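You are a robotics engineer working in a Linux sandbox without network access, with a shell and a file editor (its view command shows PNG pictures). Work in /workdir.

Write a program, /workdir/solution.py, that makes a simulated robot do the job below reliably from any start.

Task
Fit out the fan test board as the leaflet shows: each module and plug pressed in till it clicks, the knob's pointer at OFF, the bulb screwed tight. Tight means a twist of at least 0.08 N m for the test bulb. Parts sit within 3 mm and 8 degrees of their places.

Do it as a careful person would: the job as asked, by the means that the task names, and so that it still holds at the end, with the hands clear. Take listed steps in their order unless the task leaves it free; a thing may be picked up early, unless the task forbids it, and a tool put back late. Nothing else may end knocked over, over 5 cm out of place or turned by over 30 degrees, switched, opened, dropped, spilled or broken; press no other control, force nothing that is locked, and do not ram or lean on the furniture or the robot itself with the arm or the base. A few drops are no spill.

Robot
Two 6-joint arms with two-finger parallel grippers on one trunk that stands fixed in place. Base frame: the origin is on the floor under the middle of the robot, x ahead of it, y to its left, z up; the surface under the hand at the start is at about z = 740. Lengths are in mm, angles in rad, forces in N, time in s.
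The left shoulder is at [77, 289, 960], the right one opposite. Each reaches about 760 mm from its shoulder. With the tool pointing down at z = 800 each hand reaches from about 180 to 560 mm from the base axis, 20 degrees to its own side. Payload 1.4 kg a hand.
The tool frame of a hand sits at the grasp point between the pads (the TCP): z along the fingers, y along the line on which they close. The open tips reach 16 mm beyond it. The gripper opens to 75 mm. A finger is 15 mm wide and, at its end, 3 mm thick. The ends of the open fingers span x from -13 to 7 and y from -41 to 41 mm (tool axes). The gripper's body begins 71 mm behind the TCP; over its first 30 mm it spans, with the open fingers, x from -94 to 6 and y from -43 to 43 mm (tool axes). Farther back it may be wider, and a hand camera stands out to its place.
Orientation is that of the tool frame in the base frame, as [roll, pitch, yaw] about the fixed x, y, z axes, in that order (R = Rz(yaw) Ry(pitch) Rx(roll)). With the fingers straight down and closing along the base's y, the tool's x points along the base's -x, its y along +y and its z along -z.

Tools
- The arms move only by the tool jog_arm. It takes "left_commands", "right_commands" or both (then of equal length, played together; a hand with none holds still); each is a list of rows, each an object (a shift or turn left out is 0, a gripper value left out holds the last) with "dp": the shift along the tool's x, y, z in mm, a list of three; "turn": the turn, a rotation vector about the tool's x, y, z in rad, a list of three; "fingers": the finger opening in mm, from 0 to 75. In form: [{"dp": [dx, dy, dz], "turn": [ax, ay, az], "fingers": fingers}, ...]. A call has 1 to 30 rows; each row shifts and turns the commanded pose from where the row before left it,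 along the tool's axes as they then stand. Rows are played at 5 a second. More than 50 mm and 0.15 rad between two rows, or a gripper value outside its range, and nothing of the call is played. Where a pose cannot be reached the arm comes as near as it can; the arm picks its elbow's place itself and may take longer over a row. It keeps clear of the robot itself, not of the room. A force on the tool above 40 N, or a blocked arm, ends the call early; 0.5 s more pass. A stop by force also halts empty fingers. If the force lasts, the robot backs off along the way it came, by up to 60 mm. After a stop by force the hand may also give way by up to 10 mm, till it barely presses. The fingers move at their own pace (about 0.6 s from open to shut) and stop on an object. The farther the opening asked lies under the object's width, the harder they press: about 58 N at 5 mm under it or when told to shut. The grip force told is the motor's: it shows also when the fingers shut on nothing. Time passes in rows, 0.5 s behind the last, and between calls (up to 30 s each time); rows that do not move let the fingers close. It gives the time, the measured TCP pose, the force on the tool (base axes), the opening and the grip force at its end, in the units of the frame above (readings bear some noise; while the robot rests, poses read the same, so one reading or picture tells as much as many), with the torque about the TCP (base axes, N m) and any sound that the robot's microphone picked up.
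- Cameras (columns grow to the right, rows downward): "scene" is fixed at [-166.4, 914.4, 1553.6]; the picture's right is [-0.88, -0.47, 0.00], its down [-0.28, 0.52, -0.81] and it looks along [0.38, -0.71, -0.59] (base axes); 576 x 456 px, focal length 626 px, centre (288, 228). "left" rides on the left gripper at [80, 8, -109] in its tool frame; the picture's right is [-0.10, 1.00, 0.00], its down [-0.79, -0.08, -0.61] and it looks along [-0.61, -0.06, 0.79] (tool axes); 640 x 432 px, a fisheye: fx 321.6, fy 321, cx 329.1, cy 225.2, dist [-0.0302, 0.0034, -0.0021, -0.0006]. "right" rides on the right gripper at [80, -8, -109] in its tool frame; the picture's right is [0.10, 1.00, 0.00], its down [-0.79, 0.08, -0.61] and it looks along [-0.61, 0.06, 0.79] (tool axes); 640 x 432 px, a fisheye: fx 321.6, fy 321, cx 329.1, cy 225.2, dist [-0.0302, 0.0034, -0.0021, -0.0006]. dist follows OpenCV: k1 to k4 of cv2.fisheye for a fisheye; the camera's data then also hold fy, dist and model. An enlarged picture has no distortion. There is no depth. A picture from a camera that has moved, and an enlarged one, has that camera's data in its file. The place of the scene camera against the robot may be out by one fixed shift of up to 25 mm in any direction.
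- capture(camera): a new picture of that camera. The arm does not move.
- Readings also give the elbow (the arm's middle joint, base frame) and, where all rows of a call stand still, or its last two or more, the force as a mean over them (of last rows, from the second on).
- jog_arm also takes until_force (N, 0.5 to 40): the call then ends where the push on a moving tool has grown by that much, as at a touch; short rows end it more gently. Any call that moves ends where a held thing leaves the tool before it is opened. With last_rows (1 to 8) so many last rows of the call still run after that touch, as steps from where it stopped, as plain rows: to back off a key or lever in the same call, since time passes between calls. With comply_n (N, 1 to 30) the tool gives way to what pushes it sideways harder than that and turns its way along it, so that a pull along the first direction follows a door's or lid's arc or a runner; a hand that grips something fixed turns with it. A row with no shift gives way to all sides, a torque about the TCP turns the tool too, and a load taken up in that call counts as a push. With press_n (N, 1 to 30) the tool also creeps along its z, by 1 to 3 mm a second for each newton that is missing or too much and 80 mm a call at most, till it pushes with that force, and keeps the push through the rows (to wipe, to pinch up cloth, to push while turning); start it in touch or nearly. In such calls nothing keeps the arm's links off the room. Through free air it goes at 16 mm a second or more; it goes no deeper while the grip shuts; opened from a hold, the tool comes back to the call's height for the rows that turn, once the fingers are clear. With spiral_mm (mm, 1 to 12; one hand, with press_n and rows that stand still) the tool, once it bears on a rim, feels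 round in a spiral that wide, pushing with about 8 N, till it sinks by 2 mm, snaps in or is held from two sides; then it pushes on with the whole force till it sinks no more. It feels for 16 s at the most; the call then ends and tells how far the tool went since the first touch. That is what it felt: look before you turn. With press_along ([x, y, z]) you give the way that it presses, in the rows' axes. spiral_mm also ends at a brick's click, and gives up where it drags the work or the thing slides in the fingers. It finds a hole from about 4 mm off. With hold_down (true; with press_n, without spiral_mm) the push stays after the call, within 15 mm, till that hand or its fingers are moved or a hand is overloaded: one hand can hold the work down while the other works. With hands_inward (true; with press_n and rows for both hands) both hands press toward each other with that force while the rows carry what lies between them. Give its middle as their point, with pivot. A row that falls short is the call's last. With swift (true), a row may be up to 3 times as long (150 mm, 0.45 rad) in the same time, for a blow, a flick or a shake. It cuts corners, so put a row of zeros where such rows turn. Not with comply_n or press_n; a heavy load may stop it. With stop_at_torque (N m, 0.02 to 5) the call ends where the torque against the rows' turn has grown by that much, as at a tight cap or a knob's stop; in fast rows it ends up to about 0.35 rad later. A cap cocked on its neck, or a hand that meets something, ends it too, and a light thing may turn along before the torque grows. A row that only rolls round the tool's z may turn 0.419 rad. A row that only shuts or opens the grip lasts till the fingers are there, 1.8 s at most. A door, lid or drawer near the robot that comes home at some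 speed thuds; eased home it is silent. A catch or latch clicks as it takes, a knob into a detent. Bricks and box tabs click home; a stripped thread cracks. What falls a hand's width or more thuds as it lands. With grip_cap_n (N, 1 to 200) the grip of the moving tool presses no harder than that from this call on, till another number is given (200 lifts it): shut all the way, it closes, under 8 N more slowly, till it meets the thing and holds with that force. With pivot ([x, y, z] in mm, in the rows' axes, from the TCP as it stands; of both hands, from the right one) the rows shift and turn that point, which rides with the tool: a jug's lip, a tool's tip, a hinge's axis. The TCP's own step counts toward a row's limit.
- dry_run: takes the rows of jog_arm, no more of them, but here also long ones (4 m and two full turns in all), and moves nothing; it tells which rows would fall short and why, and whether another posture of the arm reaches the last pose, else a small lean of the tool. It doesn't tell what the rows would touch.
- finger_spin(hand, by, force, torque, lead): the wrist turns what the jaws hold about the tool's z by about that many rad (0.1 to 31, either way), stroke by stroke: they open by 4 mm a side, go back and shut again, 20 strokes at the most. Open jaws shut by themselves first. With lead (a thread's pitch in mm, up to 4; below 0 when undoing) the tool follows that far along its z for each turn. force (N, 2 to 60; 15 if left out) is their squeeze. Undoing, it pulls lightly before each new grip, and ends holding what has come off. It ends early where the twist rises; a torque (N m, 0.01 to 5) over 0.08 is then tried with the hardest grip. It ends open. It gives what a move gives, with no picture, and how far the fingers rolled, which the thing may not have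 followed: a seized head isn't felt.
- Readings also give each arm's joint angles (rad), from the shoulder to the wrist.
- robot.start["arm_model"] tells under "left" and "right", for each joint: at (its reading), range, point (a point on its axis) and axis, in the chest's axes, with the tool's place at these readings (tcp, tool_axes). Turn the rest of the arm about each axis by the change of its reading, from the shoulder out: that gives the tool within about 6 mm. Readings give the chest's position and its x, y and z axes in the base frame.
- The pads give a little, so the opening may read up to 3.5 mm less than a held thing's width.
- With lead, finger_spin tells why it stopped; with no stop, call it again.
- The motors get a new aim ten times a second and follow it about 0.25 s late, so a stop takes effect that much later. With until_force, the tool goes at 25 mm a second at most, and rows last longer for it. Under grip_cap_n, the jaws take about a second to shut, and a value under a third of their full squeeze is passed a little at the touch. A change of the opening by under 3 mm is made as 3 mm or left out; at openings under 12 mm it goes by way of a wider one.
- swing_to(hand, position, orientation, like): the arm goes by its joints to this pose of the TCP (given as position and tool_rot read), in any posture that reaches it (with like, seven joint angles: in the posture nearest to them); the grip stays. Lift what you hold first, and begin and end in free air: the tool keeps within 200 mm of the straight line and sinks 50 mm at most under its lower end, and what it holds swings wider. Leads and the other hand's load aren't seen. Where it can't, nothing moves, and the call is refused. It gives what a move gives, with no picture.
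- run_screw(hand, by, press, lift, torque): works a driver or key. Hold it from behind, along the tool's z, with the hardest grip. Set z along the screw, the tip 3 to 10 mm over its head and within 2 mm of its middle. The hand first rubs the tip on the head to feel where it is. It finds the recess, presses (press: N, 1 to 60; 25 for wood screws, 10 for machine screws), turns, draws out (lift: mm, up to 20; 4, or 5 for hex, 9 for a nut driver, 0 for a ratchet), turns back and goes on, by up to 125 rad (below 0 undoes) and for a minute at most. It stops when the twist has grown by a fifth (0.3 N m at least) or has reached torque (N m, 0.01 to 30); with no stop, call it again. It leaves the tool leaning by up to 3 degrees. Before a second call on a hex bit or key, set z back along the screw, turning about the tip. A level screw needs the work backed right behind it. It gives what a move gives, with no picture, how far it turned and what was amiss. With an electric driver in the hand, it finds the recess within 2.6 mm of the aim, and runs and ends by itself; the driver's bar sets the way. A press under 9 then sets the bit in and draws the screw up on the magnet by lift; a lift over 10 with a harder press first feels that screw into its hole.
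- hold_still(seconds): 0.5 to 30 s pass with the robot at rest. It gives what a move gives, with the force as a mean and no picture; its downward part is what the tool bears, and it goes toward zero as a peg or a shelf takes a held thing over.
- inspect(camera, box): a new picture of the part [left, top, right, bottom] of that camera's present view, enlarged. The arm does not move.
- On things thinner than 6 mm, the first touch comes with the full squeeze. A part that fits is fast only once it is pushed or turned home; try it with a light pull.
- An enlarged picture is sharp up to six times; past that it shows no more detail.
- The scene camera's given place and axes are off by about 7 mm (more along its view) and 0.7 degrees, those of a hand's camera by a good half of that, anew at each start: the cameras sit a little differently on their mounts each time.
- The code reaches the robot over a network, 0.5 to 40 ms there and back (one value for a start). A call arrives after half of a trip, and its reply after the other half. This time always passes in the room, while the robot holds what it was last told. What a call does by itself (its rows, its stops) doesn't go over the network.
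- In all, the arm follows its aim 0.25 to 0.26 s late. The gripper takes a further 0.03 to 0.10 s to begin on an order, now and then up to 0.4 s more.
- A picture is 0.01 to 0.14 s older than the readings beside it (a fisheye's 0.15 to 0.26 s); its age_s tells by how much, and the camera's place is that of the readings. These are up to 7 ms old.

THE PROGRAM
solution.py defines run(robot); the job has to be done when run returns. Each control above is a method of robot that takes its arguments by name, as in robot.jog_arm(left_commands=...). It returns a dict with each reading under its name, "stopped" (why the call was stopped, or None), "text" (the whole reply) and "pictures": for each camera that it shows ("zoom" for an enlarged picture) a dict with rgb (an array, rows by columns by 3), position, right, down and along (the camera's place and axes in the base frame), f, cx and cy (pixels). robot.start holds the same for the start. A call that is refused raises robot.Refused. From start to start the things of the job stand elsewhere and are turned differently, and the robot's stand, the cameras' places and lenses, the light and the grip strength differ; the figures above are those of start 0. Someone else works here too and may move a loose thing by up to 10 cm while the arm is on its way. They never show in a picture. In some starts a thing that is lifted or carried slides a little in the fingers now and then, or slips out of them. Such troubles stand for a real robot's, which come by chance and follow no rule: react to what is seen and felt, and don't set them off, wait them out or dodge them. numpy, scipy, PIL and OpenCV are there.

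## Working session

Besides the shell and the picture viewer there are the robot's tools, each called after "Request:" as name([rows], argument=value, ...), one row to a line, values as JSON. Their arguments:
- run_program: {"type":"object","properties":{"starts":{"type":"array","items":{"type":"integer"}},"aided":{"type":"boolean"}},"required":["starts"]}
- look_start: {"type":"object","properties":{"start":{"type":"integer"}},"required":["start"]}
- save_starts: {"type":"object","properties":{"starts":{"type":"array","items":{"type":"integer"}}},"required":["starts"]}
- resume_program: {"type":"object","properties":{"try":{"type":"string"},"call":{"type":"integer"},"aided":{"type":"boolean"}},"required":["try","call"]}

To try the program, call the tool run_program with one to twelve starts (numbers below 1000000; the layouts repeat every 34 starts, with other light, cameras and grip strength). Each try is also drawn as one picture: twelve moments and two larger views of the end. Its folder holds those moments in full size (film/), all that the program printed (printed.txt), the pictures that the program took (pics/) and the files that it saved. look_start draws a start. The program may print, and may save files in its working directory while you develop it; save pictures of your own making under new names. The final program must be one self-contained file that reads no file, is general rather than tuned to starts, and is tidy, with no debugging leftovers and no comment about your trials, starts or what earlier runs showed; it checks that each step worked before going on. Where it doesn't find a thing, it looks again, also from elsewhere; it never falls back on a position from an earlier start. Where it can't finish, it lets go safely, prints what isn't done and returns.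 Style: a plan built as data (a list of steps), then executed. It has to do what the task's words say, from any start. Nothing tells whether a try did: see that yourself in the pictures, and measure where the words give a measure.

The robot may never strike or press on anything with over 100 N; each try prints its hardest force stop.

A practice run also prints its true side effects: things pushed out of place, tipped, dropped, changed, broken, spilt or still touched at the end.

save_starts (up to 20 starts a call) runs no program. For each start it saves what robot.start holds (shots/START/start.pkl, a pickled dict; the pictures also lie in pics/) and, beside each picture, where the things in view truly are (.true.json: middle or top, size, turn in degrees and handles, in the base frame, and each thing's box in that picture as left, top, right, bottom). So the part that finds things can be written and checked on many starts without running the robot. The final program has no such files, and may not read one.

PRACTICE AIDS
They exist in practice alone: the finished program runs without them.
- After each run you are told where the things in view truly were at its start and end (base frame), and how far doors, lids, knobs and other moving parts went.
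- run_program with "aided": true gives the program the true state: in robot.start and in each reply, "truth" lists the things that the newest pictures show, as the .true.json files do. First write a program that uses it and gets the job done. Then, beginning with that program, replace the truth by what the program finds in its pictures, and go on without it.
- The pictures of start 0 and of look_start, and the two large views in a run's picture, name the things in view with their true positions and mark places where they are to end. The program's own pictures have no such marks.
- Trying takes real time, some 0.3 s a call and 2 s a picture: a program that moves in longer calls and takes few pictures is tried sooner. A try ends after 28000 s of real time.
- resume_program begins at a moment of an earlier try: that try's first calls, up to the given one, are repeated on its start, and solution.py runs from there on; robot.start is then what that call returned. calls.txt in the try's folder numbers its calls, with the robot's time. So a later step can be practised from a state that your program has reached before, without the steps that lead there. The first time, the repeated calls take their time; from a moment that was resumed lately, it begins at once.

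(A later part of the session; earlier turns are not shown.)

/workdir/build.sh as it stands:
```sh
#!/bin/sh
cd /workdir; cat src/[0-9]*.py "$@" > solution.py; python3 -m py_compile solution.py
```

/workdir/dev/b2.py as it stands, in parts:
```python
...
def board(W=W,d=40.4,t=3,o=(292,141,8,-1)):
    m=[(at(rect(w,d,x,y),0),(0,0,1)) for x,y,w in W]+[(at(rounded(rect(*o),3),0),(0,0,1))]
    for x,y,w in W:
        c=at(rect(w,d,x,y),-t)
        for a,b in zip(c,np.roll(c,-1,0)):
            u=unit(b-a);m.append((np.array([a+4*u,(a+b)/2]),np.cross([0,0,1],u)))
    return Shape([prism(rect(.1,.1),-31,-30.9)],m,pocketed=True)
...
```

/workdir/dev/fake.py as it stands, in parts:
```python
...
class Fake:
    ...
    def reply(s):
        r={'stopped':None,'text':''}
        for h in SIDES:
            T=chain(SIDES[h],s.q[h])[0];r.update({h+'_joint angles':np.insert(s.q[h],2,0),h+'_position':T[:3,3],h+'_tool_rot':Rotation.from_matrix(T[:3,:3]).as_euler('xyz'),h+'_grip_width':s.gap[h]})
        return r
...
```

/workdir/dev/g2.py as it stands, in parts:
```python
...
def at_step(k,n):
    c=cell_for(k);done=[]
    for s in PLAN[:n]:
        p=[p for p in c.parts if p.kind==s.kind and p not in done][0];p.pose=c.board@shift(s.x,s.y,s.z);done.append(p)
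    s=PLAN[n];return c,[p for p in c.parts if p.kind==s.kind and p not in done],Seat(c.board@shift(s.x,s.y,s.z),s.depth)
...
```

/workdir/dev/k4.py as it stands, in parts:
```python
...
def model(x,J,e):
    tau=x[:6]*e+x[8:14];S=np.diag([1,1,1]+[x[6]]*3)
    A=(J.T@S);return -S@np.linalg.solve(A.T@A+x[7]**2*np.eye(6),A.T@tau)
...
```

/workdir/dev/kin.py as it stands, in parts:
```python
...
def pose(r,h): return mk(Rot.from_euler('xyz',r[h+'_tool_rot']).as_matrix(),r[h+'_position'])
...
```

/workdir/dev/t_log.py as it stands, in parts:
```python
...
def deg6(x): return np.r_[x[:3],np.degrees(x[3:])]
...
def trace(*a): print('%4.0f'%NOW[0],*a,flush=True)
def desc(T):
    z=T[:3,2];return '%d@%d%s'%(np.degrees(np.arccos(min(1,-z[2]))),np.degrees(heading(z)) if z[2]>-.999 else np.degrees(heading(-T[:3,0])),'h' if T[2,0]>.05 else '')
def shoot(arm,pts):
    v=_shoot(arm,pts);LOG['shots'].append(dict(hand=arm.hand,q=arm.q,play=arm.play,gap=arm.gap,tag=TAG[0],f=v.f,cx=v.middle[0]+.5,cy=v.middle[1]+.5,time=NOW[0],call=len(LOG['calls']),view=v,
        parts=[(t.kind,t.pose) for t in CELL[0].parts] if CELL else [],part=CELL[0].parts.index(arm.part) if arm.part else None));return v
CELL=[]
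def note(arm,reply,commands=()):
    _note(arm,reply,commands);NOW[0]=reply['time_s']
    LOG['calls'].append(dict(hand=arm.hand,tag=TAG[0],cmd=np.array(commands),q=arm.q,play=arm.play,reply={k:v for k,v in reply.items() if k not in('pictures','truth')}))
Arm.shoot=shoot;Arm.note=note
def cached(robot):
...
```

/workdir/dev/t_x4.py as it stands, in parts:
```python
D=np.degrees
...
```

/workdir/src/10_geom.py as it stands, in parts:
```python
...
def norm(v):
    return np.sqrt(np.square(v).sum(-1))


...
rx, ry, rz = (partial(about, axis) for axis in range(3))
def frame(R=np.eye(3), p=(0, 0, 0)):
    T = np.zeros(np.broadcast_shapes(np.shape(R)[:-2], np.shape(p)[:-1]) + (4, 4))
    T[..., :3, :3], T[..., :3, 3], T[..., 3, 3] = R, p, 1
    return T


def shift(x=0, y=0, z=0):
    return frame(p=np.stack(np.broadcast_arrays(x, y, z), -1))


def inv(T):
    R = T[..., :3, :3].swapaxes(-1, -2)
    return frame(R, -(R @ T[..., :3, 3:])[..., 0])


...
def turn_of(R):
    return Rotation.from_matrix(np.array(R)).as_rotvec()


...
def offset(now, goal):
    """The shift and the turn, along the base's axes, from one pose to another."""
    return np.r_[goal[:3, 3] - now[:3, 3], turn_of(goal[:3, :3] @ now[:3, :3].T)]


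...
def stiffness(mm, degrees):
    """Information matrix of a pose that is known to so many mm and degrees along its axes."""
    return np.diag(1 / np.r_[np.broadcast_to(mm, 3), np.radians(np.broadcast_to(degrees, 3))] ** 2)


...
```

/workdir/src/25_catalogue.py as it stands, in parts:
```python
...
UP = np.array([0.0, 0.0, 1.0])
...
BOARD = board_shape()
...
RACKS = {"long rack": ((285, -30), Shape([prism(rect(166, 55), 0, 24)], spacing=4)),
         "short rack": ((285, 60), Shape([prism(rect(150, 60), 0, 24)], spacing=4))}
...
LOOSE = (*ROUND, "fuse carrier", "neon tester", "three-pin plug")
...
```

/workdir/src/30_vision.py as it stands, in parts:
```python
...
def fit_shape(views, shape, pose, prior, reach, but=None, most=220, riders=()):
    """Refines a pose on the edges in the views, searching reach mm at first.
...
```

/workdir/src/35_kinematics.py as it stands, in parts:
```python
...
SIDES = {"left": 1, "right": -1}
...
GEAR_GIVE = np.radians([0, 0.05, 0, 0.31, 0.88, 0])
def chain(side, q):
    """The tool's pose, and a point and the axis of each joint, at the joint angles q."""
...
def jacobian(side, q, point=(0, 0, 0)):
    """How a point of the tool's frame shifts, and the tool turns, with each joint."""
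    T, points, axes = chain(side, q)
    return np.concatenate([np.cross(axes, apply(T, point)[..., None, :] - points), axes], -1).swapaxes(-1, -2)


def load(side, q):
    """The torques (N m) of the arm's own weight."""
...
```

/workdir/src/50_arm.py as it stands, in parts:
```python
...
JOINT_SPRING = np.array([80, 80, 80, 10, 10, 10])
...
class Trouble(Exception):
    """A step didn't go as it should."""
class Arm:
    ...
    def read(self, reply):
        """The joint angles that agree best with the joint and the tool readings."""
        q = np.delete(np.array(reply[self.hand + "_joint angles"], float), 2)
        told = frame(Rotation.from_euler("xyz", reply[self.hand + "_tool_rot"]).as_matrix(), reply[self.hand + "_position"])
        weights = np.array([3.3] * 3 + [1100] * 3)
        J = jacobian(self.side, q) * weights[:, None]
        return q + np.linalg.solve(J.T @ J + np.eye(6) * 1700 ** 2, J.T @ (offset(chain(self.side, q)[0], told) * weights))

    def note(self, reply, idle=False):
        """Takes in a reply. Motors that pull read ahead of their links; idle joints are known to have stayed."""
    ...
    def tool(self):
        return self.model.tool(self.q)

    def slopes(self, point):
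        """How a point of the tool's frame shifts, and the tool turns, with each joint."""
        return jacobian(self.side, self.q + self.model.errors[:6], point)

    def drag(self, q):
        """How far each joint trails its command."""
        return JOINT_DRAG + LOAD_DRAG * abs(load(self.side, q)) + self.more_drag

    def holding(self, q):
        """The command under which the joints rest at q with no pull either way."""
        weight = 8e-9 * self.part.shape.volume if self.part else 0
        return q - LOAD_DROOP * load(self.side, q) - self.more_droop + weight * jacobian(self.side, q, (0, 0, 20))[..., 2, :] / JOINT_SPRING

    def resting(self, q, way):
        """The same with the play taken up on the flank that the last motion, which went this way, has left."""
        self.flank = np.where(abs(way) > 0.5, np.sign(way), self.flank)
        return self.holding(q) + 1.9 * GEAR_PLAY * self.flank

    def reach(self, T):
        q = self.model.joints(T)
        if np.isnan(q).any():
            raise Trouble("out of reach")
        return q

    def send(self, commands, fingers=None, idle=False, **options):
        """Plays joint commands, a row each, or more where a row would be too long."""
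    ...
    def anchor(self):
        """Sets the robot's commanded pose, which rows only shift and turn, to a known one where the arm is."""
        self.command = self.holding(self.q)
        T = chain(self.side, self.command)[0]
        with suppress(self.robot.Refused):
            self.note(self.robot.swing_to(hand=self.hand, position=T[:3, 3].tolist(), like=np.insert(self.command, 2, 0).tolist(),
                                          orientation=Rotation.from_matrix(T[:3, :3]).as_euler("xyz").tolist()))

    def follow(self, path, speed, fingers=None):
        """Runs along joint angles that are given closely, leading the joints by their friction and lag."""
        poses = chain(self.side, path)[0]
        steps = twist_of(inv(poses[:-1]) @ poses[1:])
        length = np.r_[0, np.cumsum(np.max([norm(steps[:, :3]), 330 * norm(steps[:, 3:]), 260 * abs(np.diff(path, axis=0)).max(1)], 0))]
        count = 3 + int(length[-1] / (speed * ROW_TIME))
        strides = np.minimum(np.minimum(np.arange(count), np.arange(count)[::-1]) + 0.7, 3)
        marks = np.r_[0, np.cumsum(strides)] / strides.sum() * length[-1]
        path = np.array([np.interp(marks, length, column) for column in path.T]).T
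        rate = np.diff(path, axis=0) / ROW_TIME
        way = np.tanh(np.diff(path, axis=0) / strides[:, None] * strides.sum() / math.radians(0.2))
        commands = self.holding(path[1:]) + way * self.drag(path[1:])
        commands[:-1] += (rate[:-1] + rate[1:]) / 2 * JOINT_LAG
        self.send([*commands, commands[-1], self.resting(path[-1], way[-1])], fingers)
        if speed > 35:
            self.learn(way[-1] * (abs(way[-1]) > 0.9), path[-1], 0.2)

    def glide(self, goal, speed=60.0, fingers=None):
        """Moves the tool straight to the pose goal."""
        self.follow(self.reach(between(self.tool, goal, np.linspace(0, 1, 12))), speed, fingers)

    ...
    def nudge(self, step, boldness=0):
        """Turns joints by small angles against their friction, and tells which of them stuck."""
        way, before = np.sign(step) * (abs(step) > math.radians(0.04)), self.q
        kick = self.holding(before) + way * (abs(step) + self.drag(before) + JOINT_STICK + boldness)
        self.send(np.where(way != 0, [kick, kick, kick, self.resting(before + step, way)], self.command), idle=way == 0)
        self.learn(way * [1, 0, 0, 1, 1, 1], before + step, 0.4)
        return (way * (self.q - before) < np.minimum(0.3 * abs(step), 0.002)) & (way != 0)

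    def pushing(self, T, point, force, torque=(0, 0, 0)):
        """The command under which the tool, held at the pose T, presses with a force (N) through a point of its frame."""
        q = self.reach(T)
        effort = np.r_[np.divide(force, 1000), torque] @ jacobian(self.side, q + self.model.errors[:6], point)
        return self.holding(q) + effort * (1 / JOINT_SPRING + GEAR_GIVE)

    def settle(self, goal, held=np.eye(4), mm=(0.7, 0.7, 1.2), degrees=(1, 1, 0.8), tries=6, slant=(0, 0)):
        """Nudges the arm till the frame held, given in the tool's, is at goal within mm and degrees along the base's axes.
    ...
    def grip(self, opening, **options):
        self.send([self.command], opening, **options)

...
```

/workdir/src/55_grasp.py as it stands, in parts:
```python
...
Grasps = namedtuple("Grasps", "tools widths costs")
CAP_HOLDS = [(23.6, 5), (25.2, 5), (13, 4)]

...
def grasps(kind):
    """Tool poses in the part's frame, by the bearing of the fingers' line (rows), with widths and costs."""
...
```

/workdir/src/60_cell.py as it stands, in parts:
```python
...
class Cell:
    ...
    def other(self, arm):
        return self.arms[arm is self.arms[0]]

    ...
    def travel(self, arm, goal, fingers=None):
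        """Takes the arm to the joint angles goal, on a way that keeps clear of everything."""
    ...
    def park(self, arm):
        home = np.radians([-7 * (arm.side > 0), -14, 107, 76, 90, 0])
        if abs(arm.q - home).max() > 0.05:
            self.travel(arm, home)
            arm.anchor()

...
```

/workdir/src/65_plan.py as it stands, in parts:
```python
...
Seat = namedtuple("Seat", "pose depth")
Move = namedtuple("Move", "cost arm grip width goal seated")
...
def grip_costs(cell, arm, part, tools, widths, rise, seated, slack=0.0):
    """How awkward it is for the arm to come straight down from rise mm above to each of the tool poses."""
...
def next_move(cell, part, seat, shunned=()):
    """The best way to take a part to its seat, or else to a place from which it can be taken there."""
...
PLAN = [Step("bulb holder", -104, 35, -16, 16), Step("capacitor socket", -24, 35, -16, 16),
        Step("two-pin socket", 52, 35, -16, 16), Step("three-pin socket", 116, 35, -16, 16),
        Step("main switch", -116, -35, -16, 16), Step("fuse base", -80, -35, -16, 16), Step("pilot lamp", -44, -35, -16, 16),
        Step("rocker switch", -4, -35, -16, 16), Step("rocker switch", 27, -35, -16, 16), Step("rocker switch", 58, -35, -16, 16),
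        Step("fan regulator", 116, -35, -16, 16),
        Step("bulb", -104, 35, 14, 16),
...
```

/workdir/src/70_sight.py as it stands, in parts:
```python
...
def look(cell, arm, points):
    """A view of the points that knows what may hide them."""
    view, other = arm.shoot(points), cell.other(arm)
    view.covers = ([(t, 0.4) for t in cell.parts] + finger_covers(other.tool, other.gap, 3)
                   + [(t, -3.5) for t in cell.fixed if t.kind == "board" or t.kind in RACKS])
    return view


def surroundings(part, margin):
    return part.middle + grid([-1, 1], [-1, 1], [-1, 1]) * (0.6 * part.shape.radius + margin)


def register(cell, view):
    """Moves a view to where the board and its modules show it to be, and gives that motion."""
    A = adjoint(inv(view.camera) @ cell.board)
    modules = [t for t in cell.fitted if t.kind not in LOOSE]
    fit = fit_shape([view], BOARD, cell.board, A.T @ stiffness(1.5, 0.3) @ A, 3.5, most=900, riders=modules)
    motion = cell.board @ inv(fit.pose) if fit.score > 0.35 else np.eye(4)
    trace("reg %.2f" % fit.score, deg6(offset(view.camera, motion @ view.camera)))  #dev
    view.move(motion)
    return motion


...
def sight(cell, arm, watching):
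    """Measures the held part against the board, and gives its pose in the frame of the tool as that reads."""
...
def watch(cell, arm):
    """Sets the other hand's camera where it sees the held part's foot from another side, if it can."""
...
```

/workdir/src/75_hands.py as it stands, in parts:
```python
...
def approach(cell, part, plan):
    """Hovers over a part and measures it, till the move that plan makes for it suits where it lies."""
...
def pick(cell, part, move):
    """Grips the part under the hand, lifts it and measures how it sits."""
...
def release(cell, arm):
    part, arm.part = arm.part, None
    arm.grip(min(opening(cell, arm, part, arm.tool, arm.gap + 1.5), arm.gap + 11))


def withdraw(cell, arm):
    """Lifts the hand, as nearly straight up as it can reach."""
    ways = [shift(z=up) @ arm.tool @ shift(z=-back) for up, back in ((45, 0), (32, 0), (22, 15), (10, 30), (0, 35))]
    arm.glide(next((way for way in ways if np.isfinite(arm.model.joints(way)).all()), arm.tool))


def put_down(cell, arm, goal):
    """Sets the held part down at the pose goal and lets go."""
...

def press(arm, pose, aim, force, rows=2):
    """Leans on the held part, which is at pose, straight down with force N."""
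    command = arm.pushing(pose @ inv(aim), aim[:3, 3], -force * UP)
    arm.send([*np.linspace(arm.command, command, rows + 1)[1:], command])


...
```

```bash
cd /workdir; python3 - <<'EOF'
def sub(f,a,b):
    s=open(f).read(); assert s.count(a)==1,(f,a,s.count(a)); open(f,'w').write(s.replace(a,b))
f='src/50_arm.py'
sub(f,'''    def follow(self, path, speed, fingers=None):
        """Runs along joint angles that are given closely, leading the joints by their friction and lag."""''','''    def follow(self, path, speed, fingers=None, force=0):
        """Runs along joint angles that are given closely, leading the joints by their friction and lag, and pressing down with force N."""''')
sub(f,"commands = self.holding(path[1:]) + way * self.drag(path[1:])","commands = self.pushing(path[1:], force) + way * self.drag(path[1:])")
sub(f,"if speed > 35:","if speed > 35 and not force:")
sub(f,'''    def pushing(self, T, point, force, torque=(0, 0, 0)):
        """The command under which the tool, held at the pose T, presses with a force (N) through a point of its frame."""
        q = self.reach(T)
        effort = np.r_[np.divide(force, 1000), torque] @ jacobian(self.side, q + self.model.errors[:6], point)
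        return self.holding(q) + effort * (1 / JOINT_SPRING + GEAR_GIVE)

''','')
sub(f,'''    def resting(self, q, way):
        """The same with''','''    def pushing(self, q, force, point=(0, 0, 8)):
        """The command under which the tool, held at q, presses down with force N through a point of its frame."""
        levers = jacobian(self.side, q + self.model.errors[:6], point)[..., 2, :] / 1000
        return self.holding(q) - force * levers * (1 / JOINT_SPRING + GEAR_GIVE)

    def resting(self, q, way):
        """The command that holds q with''')
f='src/75_hands.py'
s=open(f).read();s=s[:s.index('def press(')]
s+='''def press(arm, pose, aim, force):
    """Leans on the held part, which is at pose, straight down with force N."""
    command = arm.pushing(arm.reach(pose @ inv(aim)), force, aim[:3, 3])
    arm.send([(arm.command + command) / 2, command, command])


def land(arm, rim, aim):
    """Lets the held part down by the shoulder alone, which keeps it on its line, and tells whether it went in."""
    arm.nudge(np.eye(6)[1] * ((arm.tool @ aim - rim)[2, 3] + 2.5) / -arm.slopes(aim[:3, 3])[2, 1])
    trace("landed", deg6(offset(rim, arm.tool @ aim)))  #dev
    for force in (7, 13):
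        press(arm, shift(z=-1) @ arm.tool @ aim, aim, force)
        trace("leaned", deg6(offset(rim, arm.tool @ aim)))  #dev
        if (rim - arm.tool @ aim)[2, 3] > 2.5:
            return True
    return False


def enter(cell, arm, seat):
    """Lines the held part up over its seat and starts it in; gives its goal and its pose in the tool's frame."""
    part, watching, misses = arm.part, False, 0
    for _ in range(24):
        goal = seat_for(cell, arm, seat)
        rim = shift(z=seat.depth) @ goal
        off = offset(part.pose, rim)
        if norm(off[:2]) > 15 or norm(off[3:]) > 0.2:
            cell.park(cell.other(arm))
            cell.travel(arm, arm.reach(shift(z=20) @ rim @ inv(arm.held)))
            watching = False
        if not watching and (part.kind == "capacitor" or misses > 1):
            watching = watch(cell, arm)
        aim = sight(cell, arm, watching)
        sweep = arm.slopes(aim[:3, 3])[:3, 1]
        low = shift(*(4 * sweep / sweep[2])) @ rim
        off = offset(part.pose, low)
        trace("seen", deg6(-off))  #dev
        if norm(off[:2]) > 15 or norm(off[3:]) > 0.2:
            continue
        if norm(off[:2]) > 5 or norm(off[3:]) > 0.08:
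            arm.glide(shift(z=max(-off[2], 3)) @ low @ inv(aim), 40)
        if norm(off[:3]) > 4 or norm(off[3:]) > 0.05:
            arm.glide(low @ inv(aim), 40)
        before = arm.tool @ aim
        worst = arm.settle(low, aim, (0.3, 0.3, 2.2), (1.5, 1.5, 0.6), 4, sweep[:2] / sweep[2])
        trace("settled %.1f" % worst, deg6(offset(low, arm.tool @ aim)))  #dev
        if norm(off[:3]) > 4 or norm(off[3:]) > 0.05 or norm(offset(before, arm.tool @ aim)[:2]) > 1.2 or worst > 1.7:
            continue
        if land(arm, rim, aim):
            return goal, aim
        misses += 1
        arm.send([arm.holding(arm.q)])
        sight(cell, arm, watching)  #dev
        trace("missed", deg6(offset(rim, part.pose)))  #dev
        arm.glide(shift(z=6) @ arm.tool, 35)
        if misses == 6:
            break
    raise Trouble(f"the {part.kind} won't enter")


def height_in_seat(cell, arm, part, goal):
    """How far a part that is in its seat stands above its goal."""
    view = look(cell, arm, surroundings(part, 45))
    register(cell, view)
    prior = stiffness((0.3, 0.3, 4), (0.7, 0.7, 1))
    fit = max((fit_shape([view], part.shape, shift(z=z) @ goal, prior, 2, but=part) for z in (0, 3, 6, 9, 12)), key=lambda fit: fit.score)
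    trace("in seat %.2f shown %.2f" % (fit.score, fit.shown), deg6(offset(goal, fit.pose)))  #dev
    if fit.score < 0.35:
        raise Trouble(f"the {part.kind} isn't seen in its seat")
    return (fit.pose - goal)[2, 3]


def insert(cell, arm, seat):
    """Presses the held part into its seat till it clicks, lets go and checks that it is home."""
    part = arm.part
    arm.heard.clear()
    goal, aim = enter(cell, arm, seat)
    arm.glide(goal @ inv(aim), 35)
    for force in (12, 19, 24, 29, 34):
        if not arm.heard:
            press(arm, goal, aim, force)
            trace("F", force, deg6(offset(goal, arm.tool @ aim)), arm.reply[arm.hand + "_wrist_force"], arm.heard)  #dev
    press(arm, goal, aim, 0)
    height_in_seat(cell, arm, part, goal)
    release(cell, arm)
    part.pose = goal
    cell.fitted.append(part)
    cell.park(cell.other(arm))
    withdraw(cell, arm)


'''
open(f,'w').write(s)
sub('src/70_sight.py','''[(t, -3.5) for t in cell.fixed if t.kind == "board" or t.kind in RACKS])''','''[(t, -3.5 if t.kind in RACKS else -0.6) for t in cell.fixed if t.kind == "board" or t.kind in RACKS])''')
sub('src/55_grasp.py',"CAP_HOLDS = [(23.6, 5), (25.2, 5), (13, 4)]","CAP_HOLDS = [(23.6, 5), (25.0, 5), (26.4, 5), (13, 4)]")
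f='dev/t_log.py'
sub(f,"play=arm.play,gap","gap")
sub(f,'''def note(arm,reply,commands=()):
    _note(arm,reply,commands)''','''def note(arm,reply,idle=False):
    _note(arm,reply,idle)''')
sub(f,"cmd=np.array(commands),q=arm.q,play=arm.play,","cmd=arm.command,q=arm.q,")
EOF
python3 - <<'EOF'
import sys;sys.path.insert(0,'/workdir')
from dev.lib import *
print(np.unique(BOARD.points[:,2].round(1)))
EOF
cat > dev/t_x5.py <<'EOF'


def stroke(arm,axis,angle,force,drop=0,speed=50):
    T=arm.tool;path=shift(*axis)@frame(rz(np.linspace(0,angle,12)),np.outer(np.linspace(0,-drop,12),UP))@shift(*-axis)@T
    arm.follow(arm.reach(path),speed,force=force)
    return deg6(offset(path[-1],arm.tool))
def bulb(cell,seat):
    part=[p for p in cell.parts if p.kind=='bulb'][0];arm=cell.arms[0]
    # get it to the left arm with a good grip
    tools,widths,costs=grasps('bulb');widths=np.where(np.isfinite(costs),widths,np.inf)
    best=None
    for a in cell.arms:
        d=grip_costs(cell,a,part,seat.pose@tools,widths,seat.depth+22,True)+costs
        sweep=np.max([np.roll(d,k,0) for k in range(5)],0);pk=grip_costs(cell,a,part,part.pose@tools,widths,45,False)
        tot=sweep.min(0)+pk.min(0);j=tot.argmin();trace(a.hand,'sweep',sweep.min(),'tot',tot.min())
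        if best is None or tot[j]<best[0]: best=(tot[j],a,pk[:,j].argmin(),sweep[:,j].argmin(),j)
    c,arm,i,k,j=best;goal=seat.pose@frame(rz((k-i)*np.pi/12))
    move=approach(cell,part,lambda p:Move(c,arm,tools[i,j],widths[i,j],goal,True))
    arm.grip(arm.gap,grip_cap_n=15)
    pick(cell,part,move);trace('grip force',arm.reply[arm.hand+'_finger_force'],arm.gap)
    global seat_for
    old=seat_for;start=seat.pose@tools[k,j]
    def seat_for(cell,arm,seat):
        goals=seat.pose@frame(rz(np.arange(72)*np.pi/36));return goals[np.argmin(norm(turn_of((goals@inv(arm.held))[:,:3,:3]@start[:3,:3].T)))]
    try: goal,aim=enter(cell,arm,seat)
    finally: seat_for=old
    axis=seat.pose[:3,3]*[1,1,0]
    for f in (7,7,9):
        press(arm,shift(z=-3)@arm.tool@aim,aim,f);trace('down',deg6(offset(goal,arm.tool@aim)),arm.heard)
    arm.send([arm.holding(arm.q)]*2);sight(cell,arm,False);h=(part.pose-goal)[2,3];trace('stands',deg6(offset(goal,part.pose)))
    for n in range(16):
        if n==1: arm.grip(30,grip_cap_n=6)
        off=stroke(arm,axis,-1.05,4,.5);r=arm.reply
        trace('stroke',n,off,'F',r[arm.hand+'_wrist_force'],'T',r[arm.hand+'_torque'],'grip',r[arm.hand+'_finger_force'],arm.gap,arm.heard)
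        if n==0: sight(cell,arm,False);trace('stands',deg6(offset(goal,part.pose)))
        arm.part=None;arm.grip(56);part.pose=shift(z=h)@goal
        T=shift(z=h)@start;stroke(arm,axis,1.05,0,0,90);arm.settle(T,mm=(1,1,1.5),degrees=(2,2,4),tries=2)
        h=height_in_seat(cell,arm,part,shift(z=-3)@goal)-3;part.pose=shift(z=h)@goal;trace('h %.2f'%h)
        arm.grip(30)
    arm.grip(56,grip_cap_n=200);cell.fitted.append(part);withdraw(cell,arm)
def main(robot):
    cell=cached(robot)
    for a in cell.arms: a.anchor()
    for n in ((0,11) if os.getcwd().endswith('10') else (3,17,1,14)):
        step=PLAN[n]
        seat=Seat(cell.board@shift(step.x,step.y,step.z),step.depth);trace('=====',n,step.kind)
        if n==11: bulb(cell,seat);continue
        try:
            for hop in range(4):
                part=min((p for p in cell.parts if p.kind==step.kind and p not in cell.fitted),key=lambda p:norm(p.middle-[380,-200,750]))
                move=approach(cell,part,lambda p:next_move(cell,p,seat));pick(cell,part,move)
                if move.seated: insert(cell,move.arm,seat);break
                put_down(cell,move.arm,move.goal)
        except Trouble as e:
            trace('TROUBLE',e)
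            for a in cell.arms:
                if a.part:
                    withdraw(cell,a)
                    try: put_down(cell,a,a.source)
                    except Trouble as e: trace('TROUBLE',e);return
            if n<11: return
    for a in cell.arms: cell.park(a)
    trace('done',len(cell.fitted))
EOF
./build.sh dev/t_log.py dev/t_x5.py
```

```text
[-3.  0.]
```

```bash
cd /workdir; python3 - <<'EOF'
def sub(f,a,b):
    s=open(f).read(); assert s.count(a)==1,(f,a,s.count(a)); open(f,'w').write(s.replace(a,b))
sub('src/70_sight.py','''3.5, most=900, riders=modules)''','''3.5, box, 900, modules)''')
sub('src/70_sight.py','''    modules = [t for t in cell.fitted if t.kind not in LOOSE]
''','''    box, modules = next(t for t in cell.fixed if t.kind == "board"), [t for t in cell.fitted if t.kind not in LOOSE]
''')
EOF
cat > dev/n2.py <<'EOF'
from dev.g2 import *
for k in (0,1,5,6,7,8,9,10,12,15,18):
    c,ps,seat=at_step(k,11);part=ps[0];tools,widths,costs=grasps('bulb');widths=np.where(np.isfinite(costs),widths,np.inf);o=[]
    for a in c.arms:
        d=grip_costs(c,a,part,seat.pose@tools,widths,seat.depth+22,True)+costs;pk=grip_costs(c,a,part,part.pose@tools,widths,45,False)
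        for n in (5,7):
            sweep=np.max([np.roll(d,k,0) for k in range(n)],0);i,j=np.unravel_index(sweep.argmin(),sweep.shape)
            o.append('%s%d %.1f %s'%(a.hand[0],n,sweep.min(),desc(seat.pose@tools[i,j])))
        o.append('pick %.1f tot %.1f |'%(pk.min(),(sweep.min(0)+pk.min(0)).min()))
    print(k,c.board[:2,3].round(),*o)
EOF
python3 -m dev.n2
```

```text
0 [478.  24.] l5 0.3 14@14 l7 0.3 22@29 pick 0.8 tot 1.5 | r5 0.8 45@74 r7 1.0 52@89 pick 0.4 tot 2.0 |
1 [518. -27.] l5 0.4 29@0 l7 0.5 29@14 pick 1.4 tot 2.7 | r5 0.9 52@74 r7 1.2 59@89 pick 0.1 tot 2.4 |
5 [460.  77.] l5 0.2 14@15 l7 0.2 14@30 pick inf tot inf | r5 1.0 52@75 r7 inf 172@90h pick 0.4 tot inf |
6 [480. -17.] l5 0.3 22@0 l7 0.3 22@15 pick 1.3 tot 2.5 | r5 0.7 45@75 r7 0.9 52@90 pick 0.2 tot 1.6 |
7 [577.  34.] l5 0.5 37@15 l7 0.7 37@30 pick inf tot inf | r5 inf 172@90h r7 inf 172@90h pick 0.5 tot inf |
8 [476.  30.] l5 0.3 14@15 l7 0.3 14@30 pick inf tot inf | r5 0.8 45@75 r7 1.1 52@90 pick 0.2 tot 2.0 |
9 [476.  83.] l5 0.2 14@16 l7 0.2 14@31 pick inf tot inf | r5 1.2 59@76 r7 inf 172@91h pick 0.4 tot inf |
10 [524.  85.] l5 0.3 22@15 l7 0.3 22@30 pick inf tot inf | r5 inf 172@90h r7 inf 172@90h pick 0.3 tot inf |
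12 [521. -19.] l5 0.4 29@0 l7 0.5 29@15 pick inf tot inf | r5 0.9 52@75 r7 1.4 59@90 pick 0.4 tot 2.5 |
15 [578.  29.] l5 0.6 37@14 l7 0.7 45@29 pick inf tot inf | r5 inf 172@89h r7 inf 172@89h pick 1.0 tot inf |
18 [474.   7.] l5 0.3 22@12 l7 0.3 22@27 pick inf tot inf | r5 0.7 45@72 r7 0.9 52@87 pick 0.5 tot inf |
```

```bash
cd /workdir; sed -i "s/endswith('10')/endswith('0')/" dev/t_x5.py; ./build.sh dev/t_log.py dev/t_x5.py
```

```text
(no output)
```

Request:
run_program(starts=[0,8])

```text
start 0: the program crashed; ended at 240 s after 179 calls; force stops 0; side effects: tb bulb is still touched; picture: runs/016_start0/film.png
truly, at the start (base frame, mm): bulb holder middle [396.0, 208.0, 763.0], turned 97.0 degrees; capacitor socket middle [493.0, 232.0, 753.0], turned -9.0 degrees; two-pin socket middle [273.0, -26.0, 753.0], turned 34.0 degrees; three-pin socket middle [431.0, 306.0, 753.0], turned -176.0 degrees; main switch middle [283.0, -263.0, 755.0], turned 77.0 degrees; fuse base middle [336.0, 344.0, 753.0], turned 127.0 degrees; pilot lamp middle [325.0, -97.0, 756.0], turned 121.0 degrees; rocker switch middle [257.0, 113.0, 755.0], turned -120.0 degrees; rocker switch middle [338.0, -16.0, 755.0], turned -3.0 degrees; rocker switch middle [488.0, -434.0, 755.0], turned -154.0 degrees; fan regulator middle [331.0, 275.0, 759.0], turned 83.0 degrees; test bulb middle [576.0, -79.0, 776.0], turned 157.0 degrees; fuse carrier middle [373.0, 53.0, 749.0], turned 16.0 degrees; regulator knob middle [384.0, -45.0, 749.0], turned 88.0 degrees; test capacitor middle [566.0, 36.0, 752.0], turned -28.0 degrees; test capacitor middle [416.0, -320.0, 766.0], turned 1.0 degrees
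truly, at the end (base frame, mm): bulb holder middle [511.0, 132.0, 787.0], turned 91.0 degrees; capacitor socket middle [493.0, 232.0, 753.0], turned -9.0 degrees; two-pin socket middle [273.0, -26.0, 753.0], turned 34.0 degrees; three-pin socket middle [431.0, 306.0, 753.0], turned -176.0 degrees; main switch middle [283.0, -263.0, 755.0], turned 77.0 degrees; fuse base middle [336.0, 344.0, 753.0], turned 127.0 degrees; pilot lamp middle [325.0, -97.0, 756.0], turned 121.0 degrees; rocker switch middle [257.0, 113.0, 755.0], turned -120.0 degrees; rocker switch middle [338.0, -16.0, 755.0], turned -3.0 degrees; rocker switch middle [488.0, -434.0, 755.0], turned -154.0 degrees; fan regulator middle [331.0, 275.0, 759.0], turned 83.0 degrees; test bulb middle [504.0, 134.0, 835.0], turned 107.0 degrees; fuse carrier middle [373.0, 53.0, 749.0], turned 16.0 degrees; regulator knob middle [384.0, -45.0, 749.0], turned 88.0 degrees; test capacitor middle [566.0, 36.0, 752.0], turned -28.0 degrees; test capacitor middle [416.0, -320.0, 766.0], turned 1.0 degrees
178 reg 0.89 [-0.8   0.09 -0.27 -0.07 -0.04 -0.01]
 178 reg 0.78 [ 1.44  1.02  2.41  0.12 -0.46  0.02]
 178 held 0.51 shown 0.87 [ 0.86 -0.13  0.91  1.42 -0.    1.25]
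 178 seen [ 0.11 -0.01 -0.17 -0.71  0.14 -7.03]
 189 settled 1.7 [-0.46  0.16  0.18 -0.06  0.12 -0.06]
 189 reg 0.87 [-0.55 -0.28 -0.12 -0.09 -0.06 -0.05]
 189 reg 0.78 [ 1.5   1.21  2.45  0.13 -0.48  0.03]
 189 held 0.46 shown 0.88 [-0.36  0.18 -0.11  4.35 -0.37  5.1 ]
 189 seen [-0.04  0.02  0.68  0.49 -0.12 -1.78]
 192 settled 0.6 [ 0.22 -0.27  0.65 -0.32 -0.49 -0.15]
 193 landed [-0.62  0.24 -2.55  0.1   0.29 -0.15]
 194 leaned [-0.32 -0.36 -1.63  0.18  0.13 -0.3 ]
 196 leaned [-4.9   0.75 -9.54  0.16  1.32 -0.51]
 197 down [-4.52 -1.06  6.89  0.04  1.14 -0.68] ['snap']
 198 down [-4.73 -1.17  6.7   0.02  1.16 -0.62] ['snap']
 199 down [-4.84 -1.45  6.61  0.01  1.19 -0.66] ['snap']
 200 reg 0.88 [-0.38  0.   -0.56 -0.05 -0.   -0.01]
 200 held 0.58 shown 0.58 [-3.01 -0.37  2.69  1.78 -3.83  1.02]
 200 stands [-0.45  0.46  6.13  0.68 -2.5  -2.49]
 209 stroke 0 [ 0.4  -0.73  0.21 -0.06 -0.09 -0.09] F [-1.3, 0.1, 0.4] T [0.03, -0.01, 0.03] grip 13.7 43.0 ['snap']
 209 reg 0.84 [-0.76  0.61 -0.14  0.02  0.1   0.1 ]
 209 held 0.65 shown 0.59 [-0.7  -0.61  0.42  1.18 -1.27  0.11]
 209 stands [  0.38  -0.64   6.26  -1.78  -3.84 -63.47]
 218 reg 0.86 [-0.3   0.17 -0.26 -0.09 -0.07  0.  ]
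 218 in seat 0.38 shown 0.73 [-0.04  0.21  5.32 -0.56 -0.07 -0.02]
 218 h 2.32
 231 stroke 1 [ 0.38 -1.    0.66 -0.09 -0.02 -0.15] F [0.5, -0.9, 0.1] T [0.02, 0.0, -0.02] grip 7.4 42.0 ['snap']
 240 reg 0.87 [-0.24  0.03 -0.25 -0.07 -0.03 -0.04]
 240 in seat 0.32 shown 0.73 [-0.17  0.16  5.93 -0.63 -0.57  0.04]
cpu 12.604483171
Traceback (most recent call last):
  File "solution.py", line 1584, in run
    try: main(robot)
         ~~~~^^^^^^^
  File "solution.py", line 1634, in main
    if n==11: bulb(cell,seat);continue
              ~~~~^^^^^^^^^^^
  File "solution.py", line 1625, in bulb
    h=height_in_seat(cell,arm,part,shift(z=-3)@goal)-3;part.pose=shift(z=h)@goal;trace('h %.2f'%h)
      ~~~~~~~~~~~~~~^^^^^^^^^^^^^^^^^^^^^^^^^^^^^^^^
  File "solution.py", line 1532, in height_in_seat
    raise Trouble(f"the {part.kind} isn't seen in its seat")
<run_path>.Trouble: the bulb isn't seen in its seat

start 8: the program ran to its end; ended at 113 s after 87 calls; force stops 0; side effects: none; picture: runs/016_start8/film.png
truly, at the start (base frame, mm): bulb holder middle [456.0, 224.0, 763.0], turned 103.0 degrees; capacitor socket middle [357.0, 203.0, 753.0], turned -102.0 degrees; two-pin socket middle [277.0, -361.0, 753.0], turned 97.0 degrees; three-pin socket middle [286.0, 327.0, 753.0], turned -37.0 degrees; main switch middle [372.0, 90.0, 755.0], turned -26.0 degrees; fuse base middle [558.0, 245.0, 753.0], turned 1.0 degrees; pilot lamp middle [253.0, -69.0, 756.0], turned -62.0 degrees; rocker switch middle [281.0, 36.0, 755.0], turned -87.0 degrees; rocker switch middle [343.0, -125.0, 755.0], turned 53.0 degrees; rocker switch middle [363.0, 18.0, 755.0], turned -167.0 degrees; fan regulator middle [361.0, 300.0, 759.0], turned -8.0 degrees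; test bulb middle [517.0, -287.0, 782.0], turned -87.0 degrees; fuse carrier middle [579.0, 65.0, 749.0], turned -169.0 degrees; regulator knob middle [298.0, -15.0, 749.0], turned 157.0 degrees; test capacitor middle [372.0, -329.0, 752.0], turned -165.0 degrees; test capacitor middle [534.0, -349.0, 752.0], turned 118.0 degrees
truly, at the end (base frame, mm): bulb holder middle [456.0, 224.0, 763.0], turned 103.0 degrees; capacitor socket middle [357.0, 203.0, 753.0], turned -102.0 degrees; two-pin socket middle [277.0, -361.0, 753.0], turned 97.0 degrees; three-pin socket middle [287.0, 328.0, 754.0], turned -37.0 degrees; main switch middle [372.0, 90.0, 755.0], turned -26.0 degrees; fuse base middle [558.0, 245.0, 753.0], turned 1.0 degrees; pilot lamp middle [253.0, -69.0, 756.0], turned -62.0 degrees; rocker switch middle [281.0, 36.0, 755.0], turned -87.0 degrees; rocker switch middle [343.0, -125.0, 755.0], turned 53.0 degrees; rocker switch middle [363.0, 18.0, 755.0], turned -167.0 degrees; fan regulator middle [361.0, 300.0, 759.0], turned -8.0 degrees; test bulb middle [517.0, -287.0, 782.0], turned -87.0 degrees; fuse carrier middle [579.0, 65.0, 749.0], turned -169.0 degrees; regulator knob middle [298.0, -15.0, 749.0], turned 157.0 degrees; test capacitor middle [372.0, -329.0, 752.0], turned -165.0 degrees; test capacitor middle [534.0, -349.0, 752.0], turned 118.0 degrees
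 40 held 0.79 shown 0.86 [ 0.12  0.12 -0.12 -0.1   0.06 -0.04]
  40 seen [ 0.06 -0.84  1.46  0.13 -0.48  0.03]
  46 settled 2.6 [-1.03  1.22 -1.93  0.51  0.3  -0.16]
  46 reg 0.78 [ 0.63 -1.03 -0.2   0.15  0.34  0.14]
  46 held 0.77 shown 0.86 [-0.06 -0.05  0.02  0.05 -0.02  0.03]
  46 seen [-0.53  0.44 -2.27  0.67  0.53 -0.11]
  51 settled 8.7 [ 1.4   2.11  2.19 -0.05  0.58  0.37]
  51 reg 0.78 [-0.55 -0.42 -1.12  0.25  0.39  0.03]
  51 held 0.75 shown 0.86 [ 0.   -0.01 -0.08  0.15 -0.12  0.03]
  51 seen [ 0.09  2.57  1.18 -0.04  0.51  0.15]
  56 settled 2.2 [-0.22 -0.2   2.02 -0.37  0.39 -0.09]
  56 reg 0.82 [-0.22  0.17  0.04 -0.05 -0.01 -0.03]
  56 held 0.77 shown 0.86 [ 0.   -0.    0.08 -0.17  0.12 -0.14]
  56 seen [ 0.69 -0.17  4.14 -0.63  0.11  0.06]
  63 settled 3.0 [ 0.88 -1.09  0.81 -0.54 -0.13 -0.03]
  63 reg 0.77 [ 0.13 -1.43 -0.09  0.11  0.38  0.09]
  63 held 0.75 shown 0.86 [-0.05  0.07  0.01 -0.13 -0.05  0.03]
  63 seen [ 0.78 -2.08 -0.26 -0.25  0.21  0.15]
  69 settled 1.6 [-0.54 -0.29 -0.91  0.15  0.48  0.2 ]
  69 reg 0.77 [ 0.25 -1.86  0.71  0.06  0.24  0.07]
  69 held 0.75 shown 0.86 [ 0.04  0.02 -0.12  0.19 -0.12 -0.01]
  69 seen [-0.35 -0.83  0.33 -0.06  0.23  0.07]
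  70 settled 0.3 [ 0.16 -0.21  0.51  0.08  0.08  0.18]
  71 landed [ 2.39 -2.42  2.56 -0.01 -0.01  0.18]
  72 leaned [-3.03 -1.49  0.55  0.71  0.76 -0.14]
  74 leaned [-4.58 -1.73  0.7   0.72  0.97 -0.28]
  75 reg 0.84 [-0.43  0.09 -0.44 -0.04  0.03 -0.01]
  75 held 0.74 shown 0.86 [-0.7  -0.02  0.9  -0.21 -0.18 -0.05]
  75 missed [-2.08  0.46 -0.33  0.64  0.54  0.05]
  76 reg 0.82 [-0.43 -0.53  0.19 -0.11 -0.09 -0.11]
  76 held 0.77 shown 0.86 [ 0.75  0.09 -0.81 -0.16  0.46 -0.17]
  76 seen [-2.21 -0.55  8.29  0.42  0.72  0.26]
  81 settled 0.6 [-0.49  0.29 -1.43  0.21 -0.19 -0.  ]
  81 reg 0.83 [-0.56 -0.98  0.13 -0.16  0.04 -0.06]
  81 held 0.76 shown 0.86 [-0.11  0.02  0.16 -0.04 -0.11  0.05]
  81 seen [-0.63 -0.02 -1.84  0.22 -0.18  0.04]
  84 settled 1.0 [ 0.28 -0.44  2.14  0.17 -0.5  -0.18]
  85 landed [-0.37  0.47 -1.61  0.72  0.04 -0.17]
  86 leaned [ 0.4   0.02 -0.81  0.52 -0.02 -0.26]
  87 leaned [ -0.07   1.05 -14.69   0.29   0.63   0.05]
  91 F 12 [-1.08 -1.31  1.95 -0.35 -0.09 -0.1 ] [-4.0, 3.5, 10.0] []
  93 TROUBLE the left arm was stopped: stopped in row 3 (left hand): the arm was blocked; the commanded pose is now the measured one
 102 held 0.83 shown 0.86 [ 0.19 -0.11 -0.26  0.29 -0.09  0.21]
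 108 put [ 0.12 -0.84 -0.18  0.13  0.08 -0.19]
cpu 2.109945504
```

```bash
cd /workdir; cat > dev/j2.py <<'EOF'
from dev.lib import *
L=pickle.load(open(sys.argv[1]+'/log.pkl','rb'));t0,t1=float(sys.argv[2]),float(sys.argv[3]);D=np.degrees;prev={}
f=lambda x:' '.join('%5.2f'%v for v in x)
for c in L['calls']:
    h=c['hand'];r=c['reply'];rd=np.delete(np.array(r[h+'_joint angles']),2)
    if t0<=r['time_s']<=t1 and h in prev:
        p=prev[h];s=SIDES[h]
        print('%5.1f %s'%(r['time_s'],h[0]),'dcmd',f(D(c['cmd']-p['cmd'])),'| dq',f(D(c['q']-p['q'])),'| lead',f(D(c['cmd']-rd)),'|%3.0f'%norm(offset(chain(s,c['cmd'])[0],chain(s,rd)[0])[:3]),r['stopped'] or '')
    prev[h]=c
print('q',D(c['q']))
EOF
python3 -m dev.j2 runs/016_start8 39 94; head -16 runs/016_start8/printed.txt
```

```text
 39.2 l dcmd  0.00  0.00  0.00  0.03  0.00  0.00 | dq  0.00  0.00  0.00 -0.01  0.00  0.00 | lead -0.17 -0.51 -0.97  0.10  0.11 -0.01 | 12 
 40.5 l dcmd  0.00  0.00  0.00  0.03  0.00  0.00 | dq  0.00  0.00 -0.17  0.13  0.00  0.00 | lead -0.17 -0.51 -0.80  0.02  0.11 -0.01 | 11 
 41.9 l dcmd -0.13  0.00  0.00  0.06 -0.58  0.00 | dq -0.21  0.00 -0.42  0.70 -0.53  0.00 | lead -0.19 -0.51 -0.40 -0.60  0.04 -0.01 | 10 
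 43.2 l dcmd  0.00  0.29  0.00  0.26  0.05  0.00 | dq  0.00  0.94 -0.24 -0.32  0.12  0.00 | lead -0.19 -1.14 -0.17 -0.06 -0.02 -0.01 | 13 
 44.5 l dcmd  0.00  0.11  0.00  0.23 -0.06  0.00 | dq  0.00 -0.36  0.00  0.51 -0.10  0.00 | lead -0.19 -0.68 -0.17 -0.35  0.03 -0.01 |  9 
 45.8 l dcmd  0.82  0.00  0.00 -0.10  0.38 -0.05 | dq  0.03  0.00  0.00 -0.09  0.07 -0.24 | lead  0.28 -0.62 -0.17 -0.34  0.30  0.18 |  9 
 47.2 l dcmd  0.00 -0.07  0.00  0.00 -0.19 -0.01 | dq  0.00 -1.21  0.81  0.00  0.01  0.02 | lead  0.28  0.40 -0.97 -0.22  0.11  0.17 |  6 
 48.5 l dcmd  0.00 -0.37  0.00 -0.45  0.05  0.01 | dq  0.00  0.44  0.00 -0.71  0.22  0.39 | lead  0.23 -0.37 -0.91 -0.10 -0.01 -0.22 | 11 
 49.8 l dcmd -0.89  0.00  0.00  0.06 -0.41  0.04 | dq -0.02  0.00  0.00 -0.01 -0.57 -0.28 | lead -0.26 -0.37 -0.97 -0.04  0.09  0.10 | 11 
 51.1 l dcmd -0.07  0.00  0.00  0.04 -0.16 -0.01 | dq -0.41  0.00 -0.27  0.63 -0.10  0.21 | lead -0.05 -0.37 -0.68 -0.57  0.10 -0.13 | 10 
 52.5 l dcmd  0.00  0.00  0.00 -0.03 -0.53  0.00 | dq  0.00  0.00  0.00 -0.85 -0.31  0.00 | lead -0.05 -0.37 -0.57  0.20 -0.14 -0.13 |  7 
 53.9 l dcmd  0.00  0.00  0.00  0.06 -0.04  0.00 | dq  0.00  0.00  0.00  0.09 -0.10  0.00 | lead -0.05 -0.37 -0.57  0.15 -0.07 -0.13 |  7 
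 55.2 l dcmd  0.00  0.00  0.00  0.06 -0.03  0.00 | dq  0.15  0.00 -0.15  0.66 -0.25  0.00 | lead -0.16 -0.37 -0.57 -0.42  0.13 -0.02 |  9 
 56.5 l dcmd  0.00  0.08  0.00  0.03  0.48  0.00 | dq  0.00  0.02  0.00 -0.10  0.49  0.00 | lead -0.16 -0.30 -0.51 -0.28  0.10 -0.13 |  8 
 58.1 l dcmd  0.87  0.36 -0.06  0.11  0.46  0.00 | dq  0.14  0.27 -0.27  0.08  0.41 -0.08 | lead  0.30 -0.22 -0.35 -0.28  0.16 -0.02 |  6 
 59.4 l dcmd  0.00  0.03  0.00  0.05 -0.24  0.00 | dq  0.00 -0.02  0.39 -0.84 -0.18  0.00 | lead  0.30 -0.19 -0.75  0.57  0.10 -0.02 |  6 
 60.7 l dcmd  0.00  0.00  0.00 -0.23  0.00  0.00 | dq  0.00  0.00  0.00 -0.09  0.00  0.00 | lead  0.19 -0.08 -0.86  0.45  0.10 -0.02 |  6 
 62.0 l dcmd  0.00  0.00  0.00  0.07  0.00  0.00 | dq  0.00  0.00  0.23  0.11  0.00  0.00 | lead  0.19 -0.19 -0.98  0.40  0.10 -0.13 |  8 
 63.4 l dcmd  0.00  0.00  0.00 -0.11  0.00  0.00 | dq  0.00  0.00  0.00  0.01  0.00  0.00 | lead  0.19 -0.19 -0.98  0.29  0.10 -0.13 |  8 
 64.8 l dcmd  0.00  0.00  0.00  0.23  0.22  0.00 | dq  0.00  0.00  0.00  0.29  0.05  0.00 | lead  0.19 -0.08 -0.98  0.24  0.26 -0.13 |  7 
 66.1 l dcmd  0.00  0.00  0.00  0.00  0.04  0.00 | dq  0.00  0.00  0.00  0.30  0.51  0.00 | lead  0.19 -0.08 -0.98 -0.04 -0.10 -0.02 |  8 
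 67.4 l dcmd  0.00  0.00  0.00 -0.02 -0.06  0.00 | dq  0.00  0.00  0.00 -0.12 -0.11  0.00 | lead  0.19 -0.08 -0.86  0.05 -0.10 -0.02 |  7 
 68.7 l dcmd  0.00  0.00  0.00  0.00 -0.04  0.00 | dq  0.00  0.00  0.00  0.00 -0.37  0.00 | lead  0.19 -0.08 -0.86  0.05  0.20 -0.13 |  7 
 70.1 l dcmd  0.00  0.00  0.00  0.00  0.10  0.00 | dq  0.00  0.00  0.00  0.00  0.23  0.00 | lead  0.19 -0.08 -0.86  0.05  0.08 -0.02 |  7 
 71.4 l dcmd  0.00  0.37  0.00  0.00  0.00  0.00 | dq  0.00  0.64 -0.77  0.00  0.00  0.00 | lead  0.19 -0.40 -0.17 -0.07 -0.03 -0.13 |  6 
 72.5 l dcmd -0.43  3.08  1.62  3.42 -1.93 -0.02 | dq  0.30  0.02  0.05  0.97 -0.07 -0.02 | lead -0.13  2.45  1.39  2.38 -1.56 -0.04 | 42 
 73.7 l dcmd  0.30  2.62  1.45  3.69 -1.73 -0.01 | dq  0.07 -0.16  0.19  0.12 -0.17 -0.00 | lead -0.00  5.02  2.61  5.73 -2.89 -0.05 | 85 
 74.9 l dcmd  0.07 -5.90 -3.02 -6.02  3.42  0.05 | dq -0.18  0.26 -0.47  0.13 -0.01  0.11 | lead  0.12 -0.71  0.10 -0.05  0.07 -0.12 |  7 
 76.4 l dcmd  0.15  0.01 -1.33  1.26 -0.01  0.09 | dq -0.08 -0.05 -2.45  2.26 -0.00  0.02 | lead  0.27 -0.70  1.18 -1.03  0.06 -0.02 |  3 
 78.4 l dcmd -0.88 -0.66  2.36 -2.95  0.03 -0.44 | dq -0.01 -0.98  4.54 -4.30  0.02 -0.51 | lead -0.26 -0.39 -0.99  0.26  0.08  0.05 | 11 
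 79.7 l dcmd  0.00  0.00  0.00 -0.49  0.35  0.00 | dq  0.00  0.00  0.00 -0.38  0.31  0.00 | lead -0.26 -0.39 -0.99  0.16  0.09 -0.07 | 11 
 81.1 l dcmd  0.00  0.00  0.00 -0.00  0.00  0.00 | dq  0.00  0.00  0.00  0.12  0.00  0.00 | lead -0.26 -0.39 -0.87  0.05  0.09 -0.07 | 10 
 82.4 l dcmd  0.00 -0.27  0.00  0.00  0.08 -0.13 | dq  0.00 -0.44  0.00  0.00  0.04 -0.32 | lead -0.20 -0.26 -0.99  0.16  0.11  0.21 | 10 
 83.8 l dcmd  0.00  0.00  0.00  0.00  0.03  0.00 | dq  0.00  0.05  0.00  0.00  0.02  0.01 | lead -0.20 -0.26 -0.87  0.05  0.15  0.22 |  9 
 85.1 l dcmd  0.00  0.64  0.00  0.00  0.00  0.00 | dq  0.00  0.77  0.00  0.00  0.00  0.00 | lead -0.20 -0.36 -0.87  0.05  0.21  0.22 | 10 
 86.2 l dcmd  0.47  3.04  2.35  3.36 -2.02 -0.16 | dq -0.07 -0.08  0.03 -0.18 -0.16 -0.11 | lead  0.09  2.56  1.36  3.41 -1.47  0.17 | 46 
 87.3 l dcmd -0.07  2.56  1.46  2.90 -1.80 -0.14 | dq -0.21  1.06  0.87 -1.45 -0.51  0.42 | lead  0.14  3.92  1.91  7.51 -2.59 -0.37 | 77 
 89.4 l dcmd  0.30 -5.37 -0.48 -9.73  3.38  0.47 | dq  0.16 -1.14  2.40 -2.28  0.28  0.27 | lead  0.21  0.04 -0.92  0.48  0.10 -0.19 |  5 
 91.0 l dcmd -0.34  5.27  2.86  6.16 -3.26 -0.09 | dq  0.10 -0.09  0.21 -0.03 -0.17 -0.17 | lead -0.02  5.02  1.71  6.35 -2.58 -0.11 | 82 
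 92.6 l dcmd  0.04 -5.46 -2.64 -6.18  3.05  0.28 | dq -0.05  0.38 -0.53  0.43 -0.04  0.09 | lead  0.02 -0.45 -0.41  0.06  0.07  0.12 |  7 stopped in row 3 (left hand): the arm was blocked; the commanded pose is now the measured one
 93.3 l dcmd  0.00  0.00  0.00  0.00  0.00  0.00 | dq  0.03 -0.01 -0.17  0.01  0.16  0.08 | lead  0.02 -0.45 -0.24  0.06 -0.04  0.00 |  6 
q [ 10.09  -8.69 155.63  14.64 123.58  56.48]
   2 ===== 3 three-pin socket
   2 three-pin socket left cost 1.6 37@52 > 37@0 True
   8 locate 0.87 shown 1.00 [-0.36  2.27 -0.33  0.51 -0.09  0.19]
  14 at grip [-0.92 -0.18  0.09 -0.58  0.25  0.14] 64.1 48.0
  18 held 0.83 shown 0.86 [ 1.03  1.22 -0.9  -0.08  0.32 -0.17]
  22 reg 0.84 [ 0.47  1.19 -0.13 -0.03  0.02  0.13]
  22 held 0.72 shown 0.86 [ 0.04 -0.07 -0.15 -0.07  0.15 -0.25]
  22 seen [-3.89 -2.37 18.35 -0.56 -0.02 -0.02]
  30 settled 2.5 [-0.97  1.02 -1.3   0.43  0.08  0.03]
  30 reg 0.82 [-0.34 -0.29  0.42 -0.07  0.04 -0.09]
  30 held 0.76 shown 0.86 [-0.14  0.16  0.31 -0.12 -0.05  0.18]
  30 seen [-1.64 -0.81 -0.98  0.59  0.05 -0.26]
  35 settled 2.2 [-0.79  1.08 -1.86  0.92 -0.32 -0.  ]
  35 reg 0.83 [ 0.27 -0.02 -0.58  0.12  0.21  0.07]
  35 held 0.77 shown 0.86 [-0.02 -0.11 -0.05  0.24 -0.05  0.14]
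  35 seen [-0.41  1.89 -3.25  1.   -0.2  -0.11]
```

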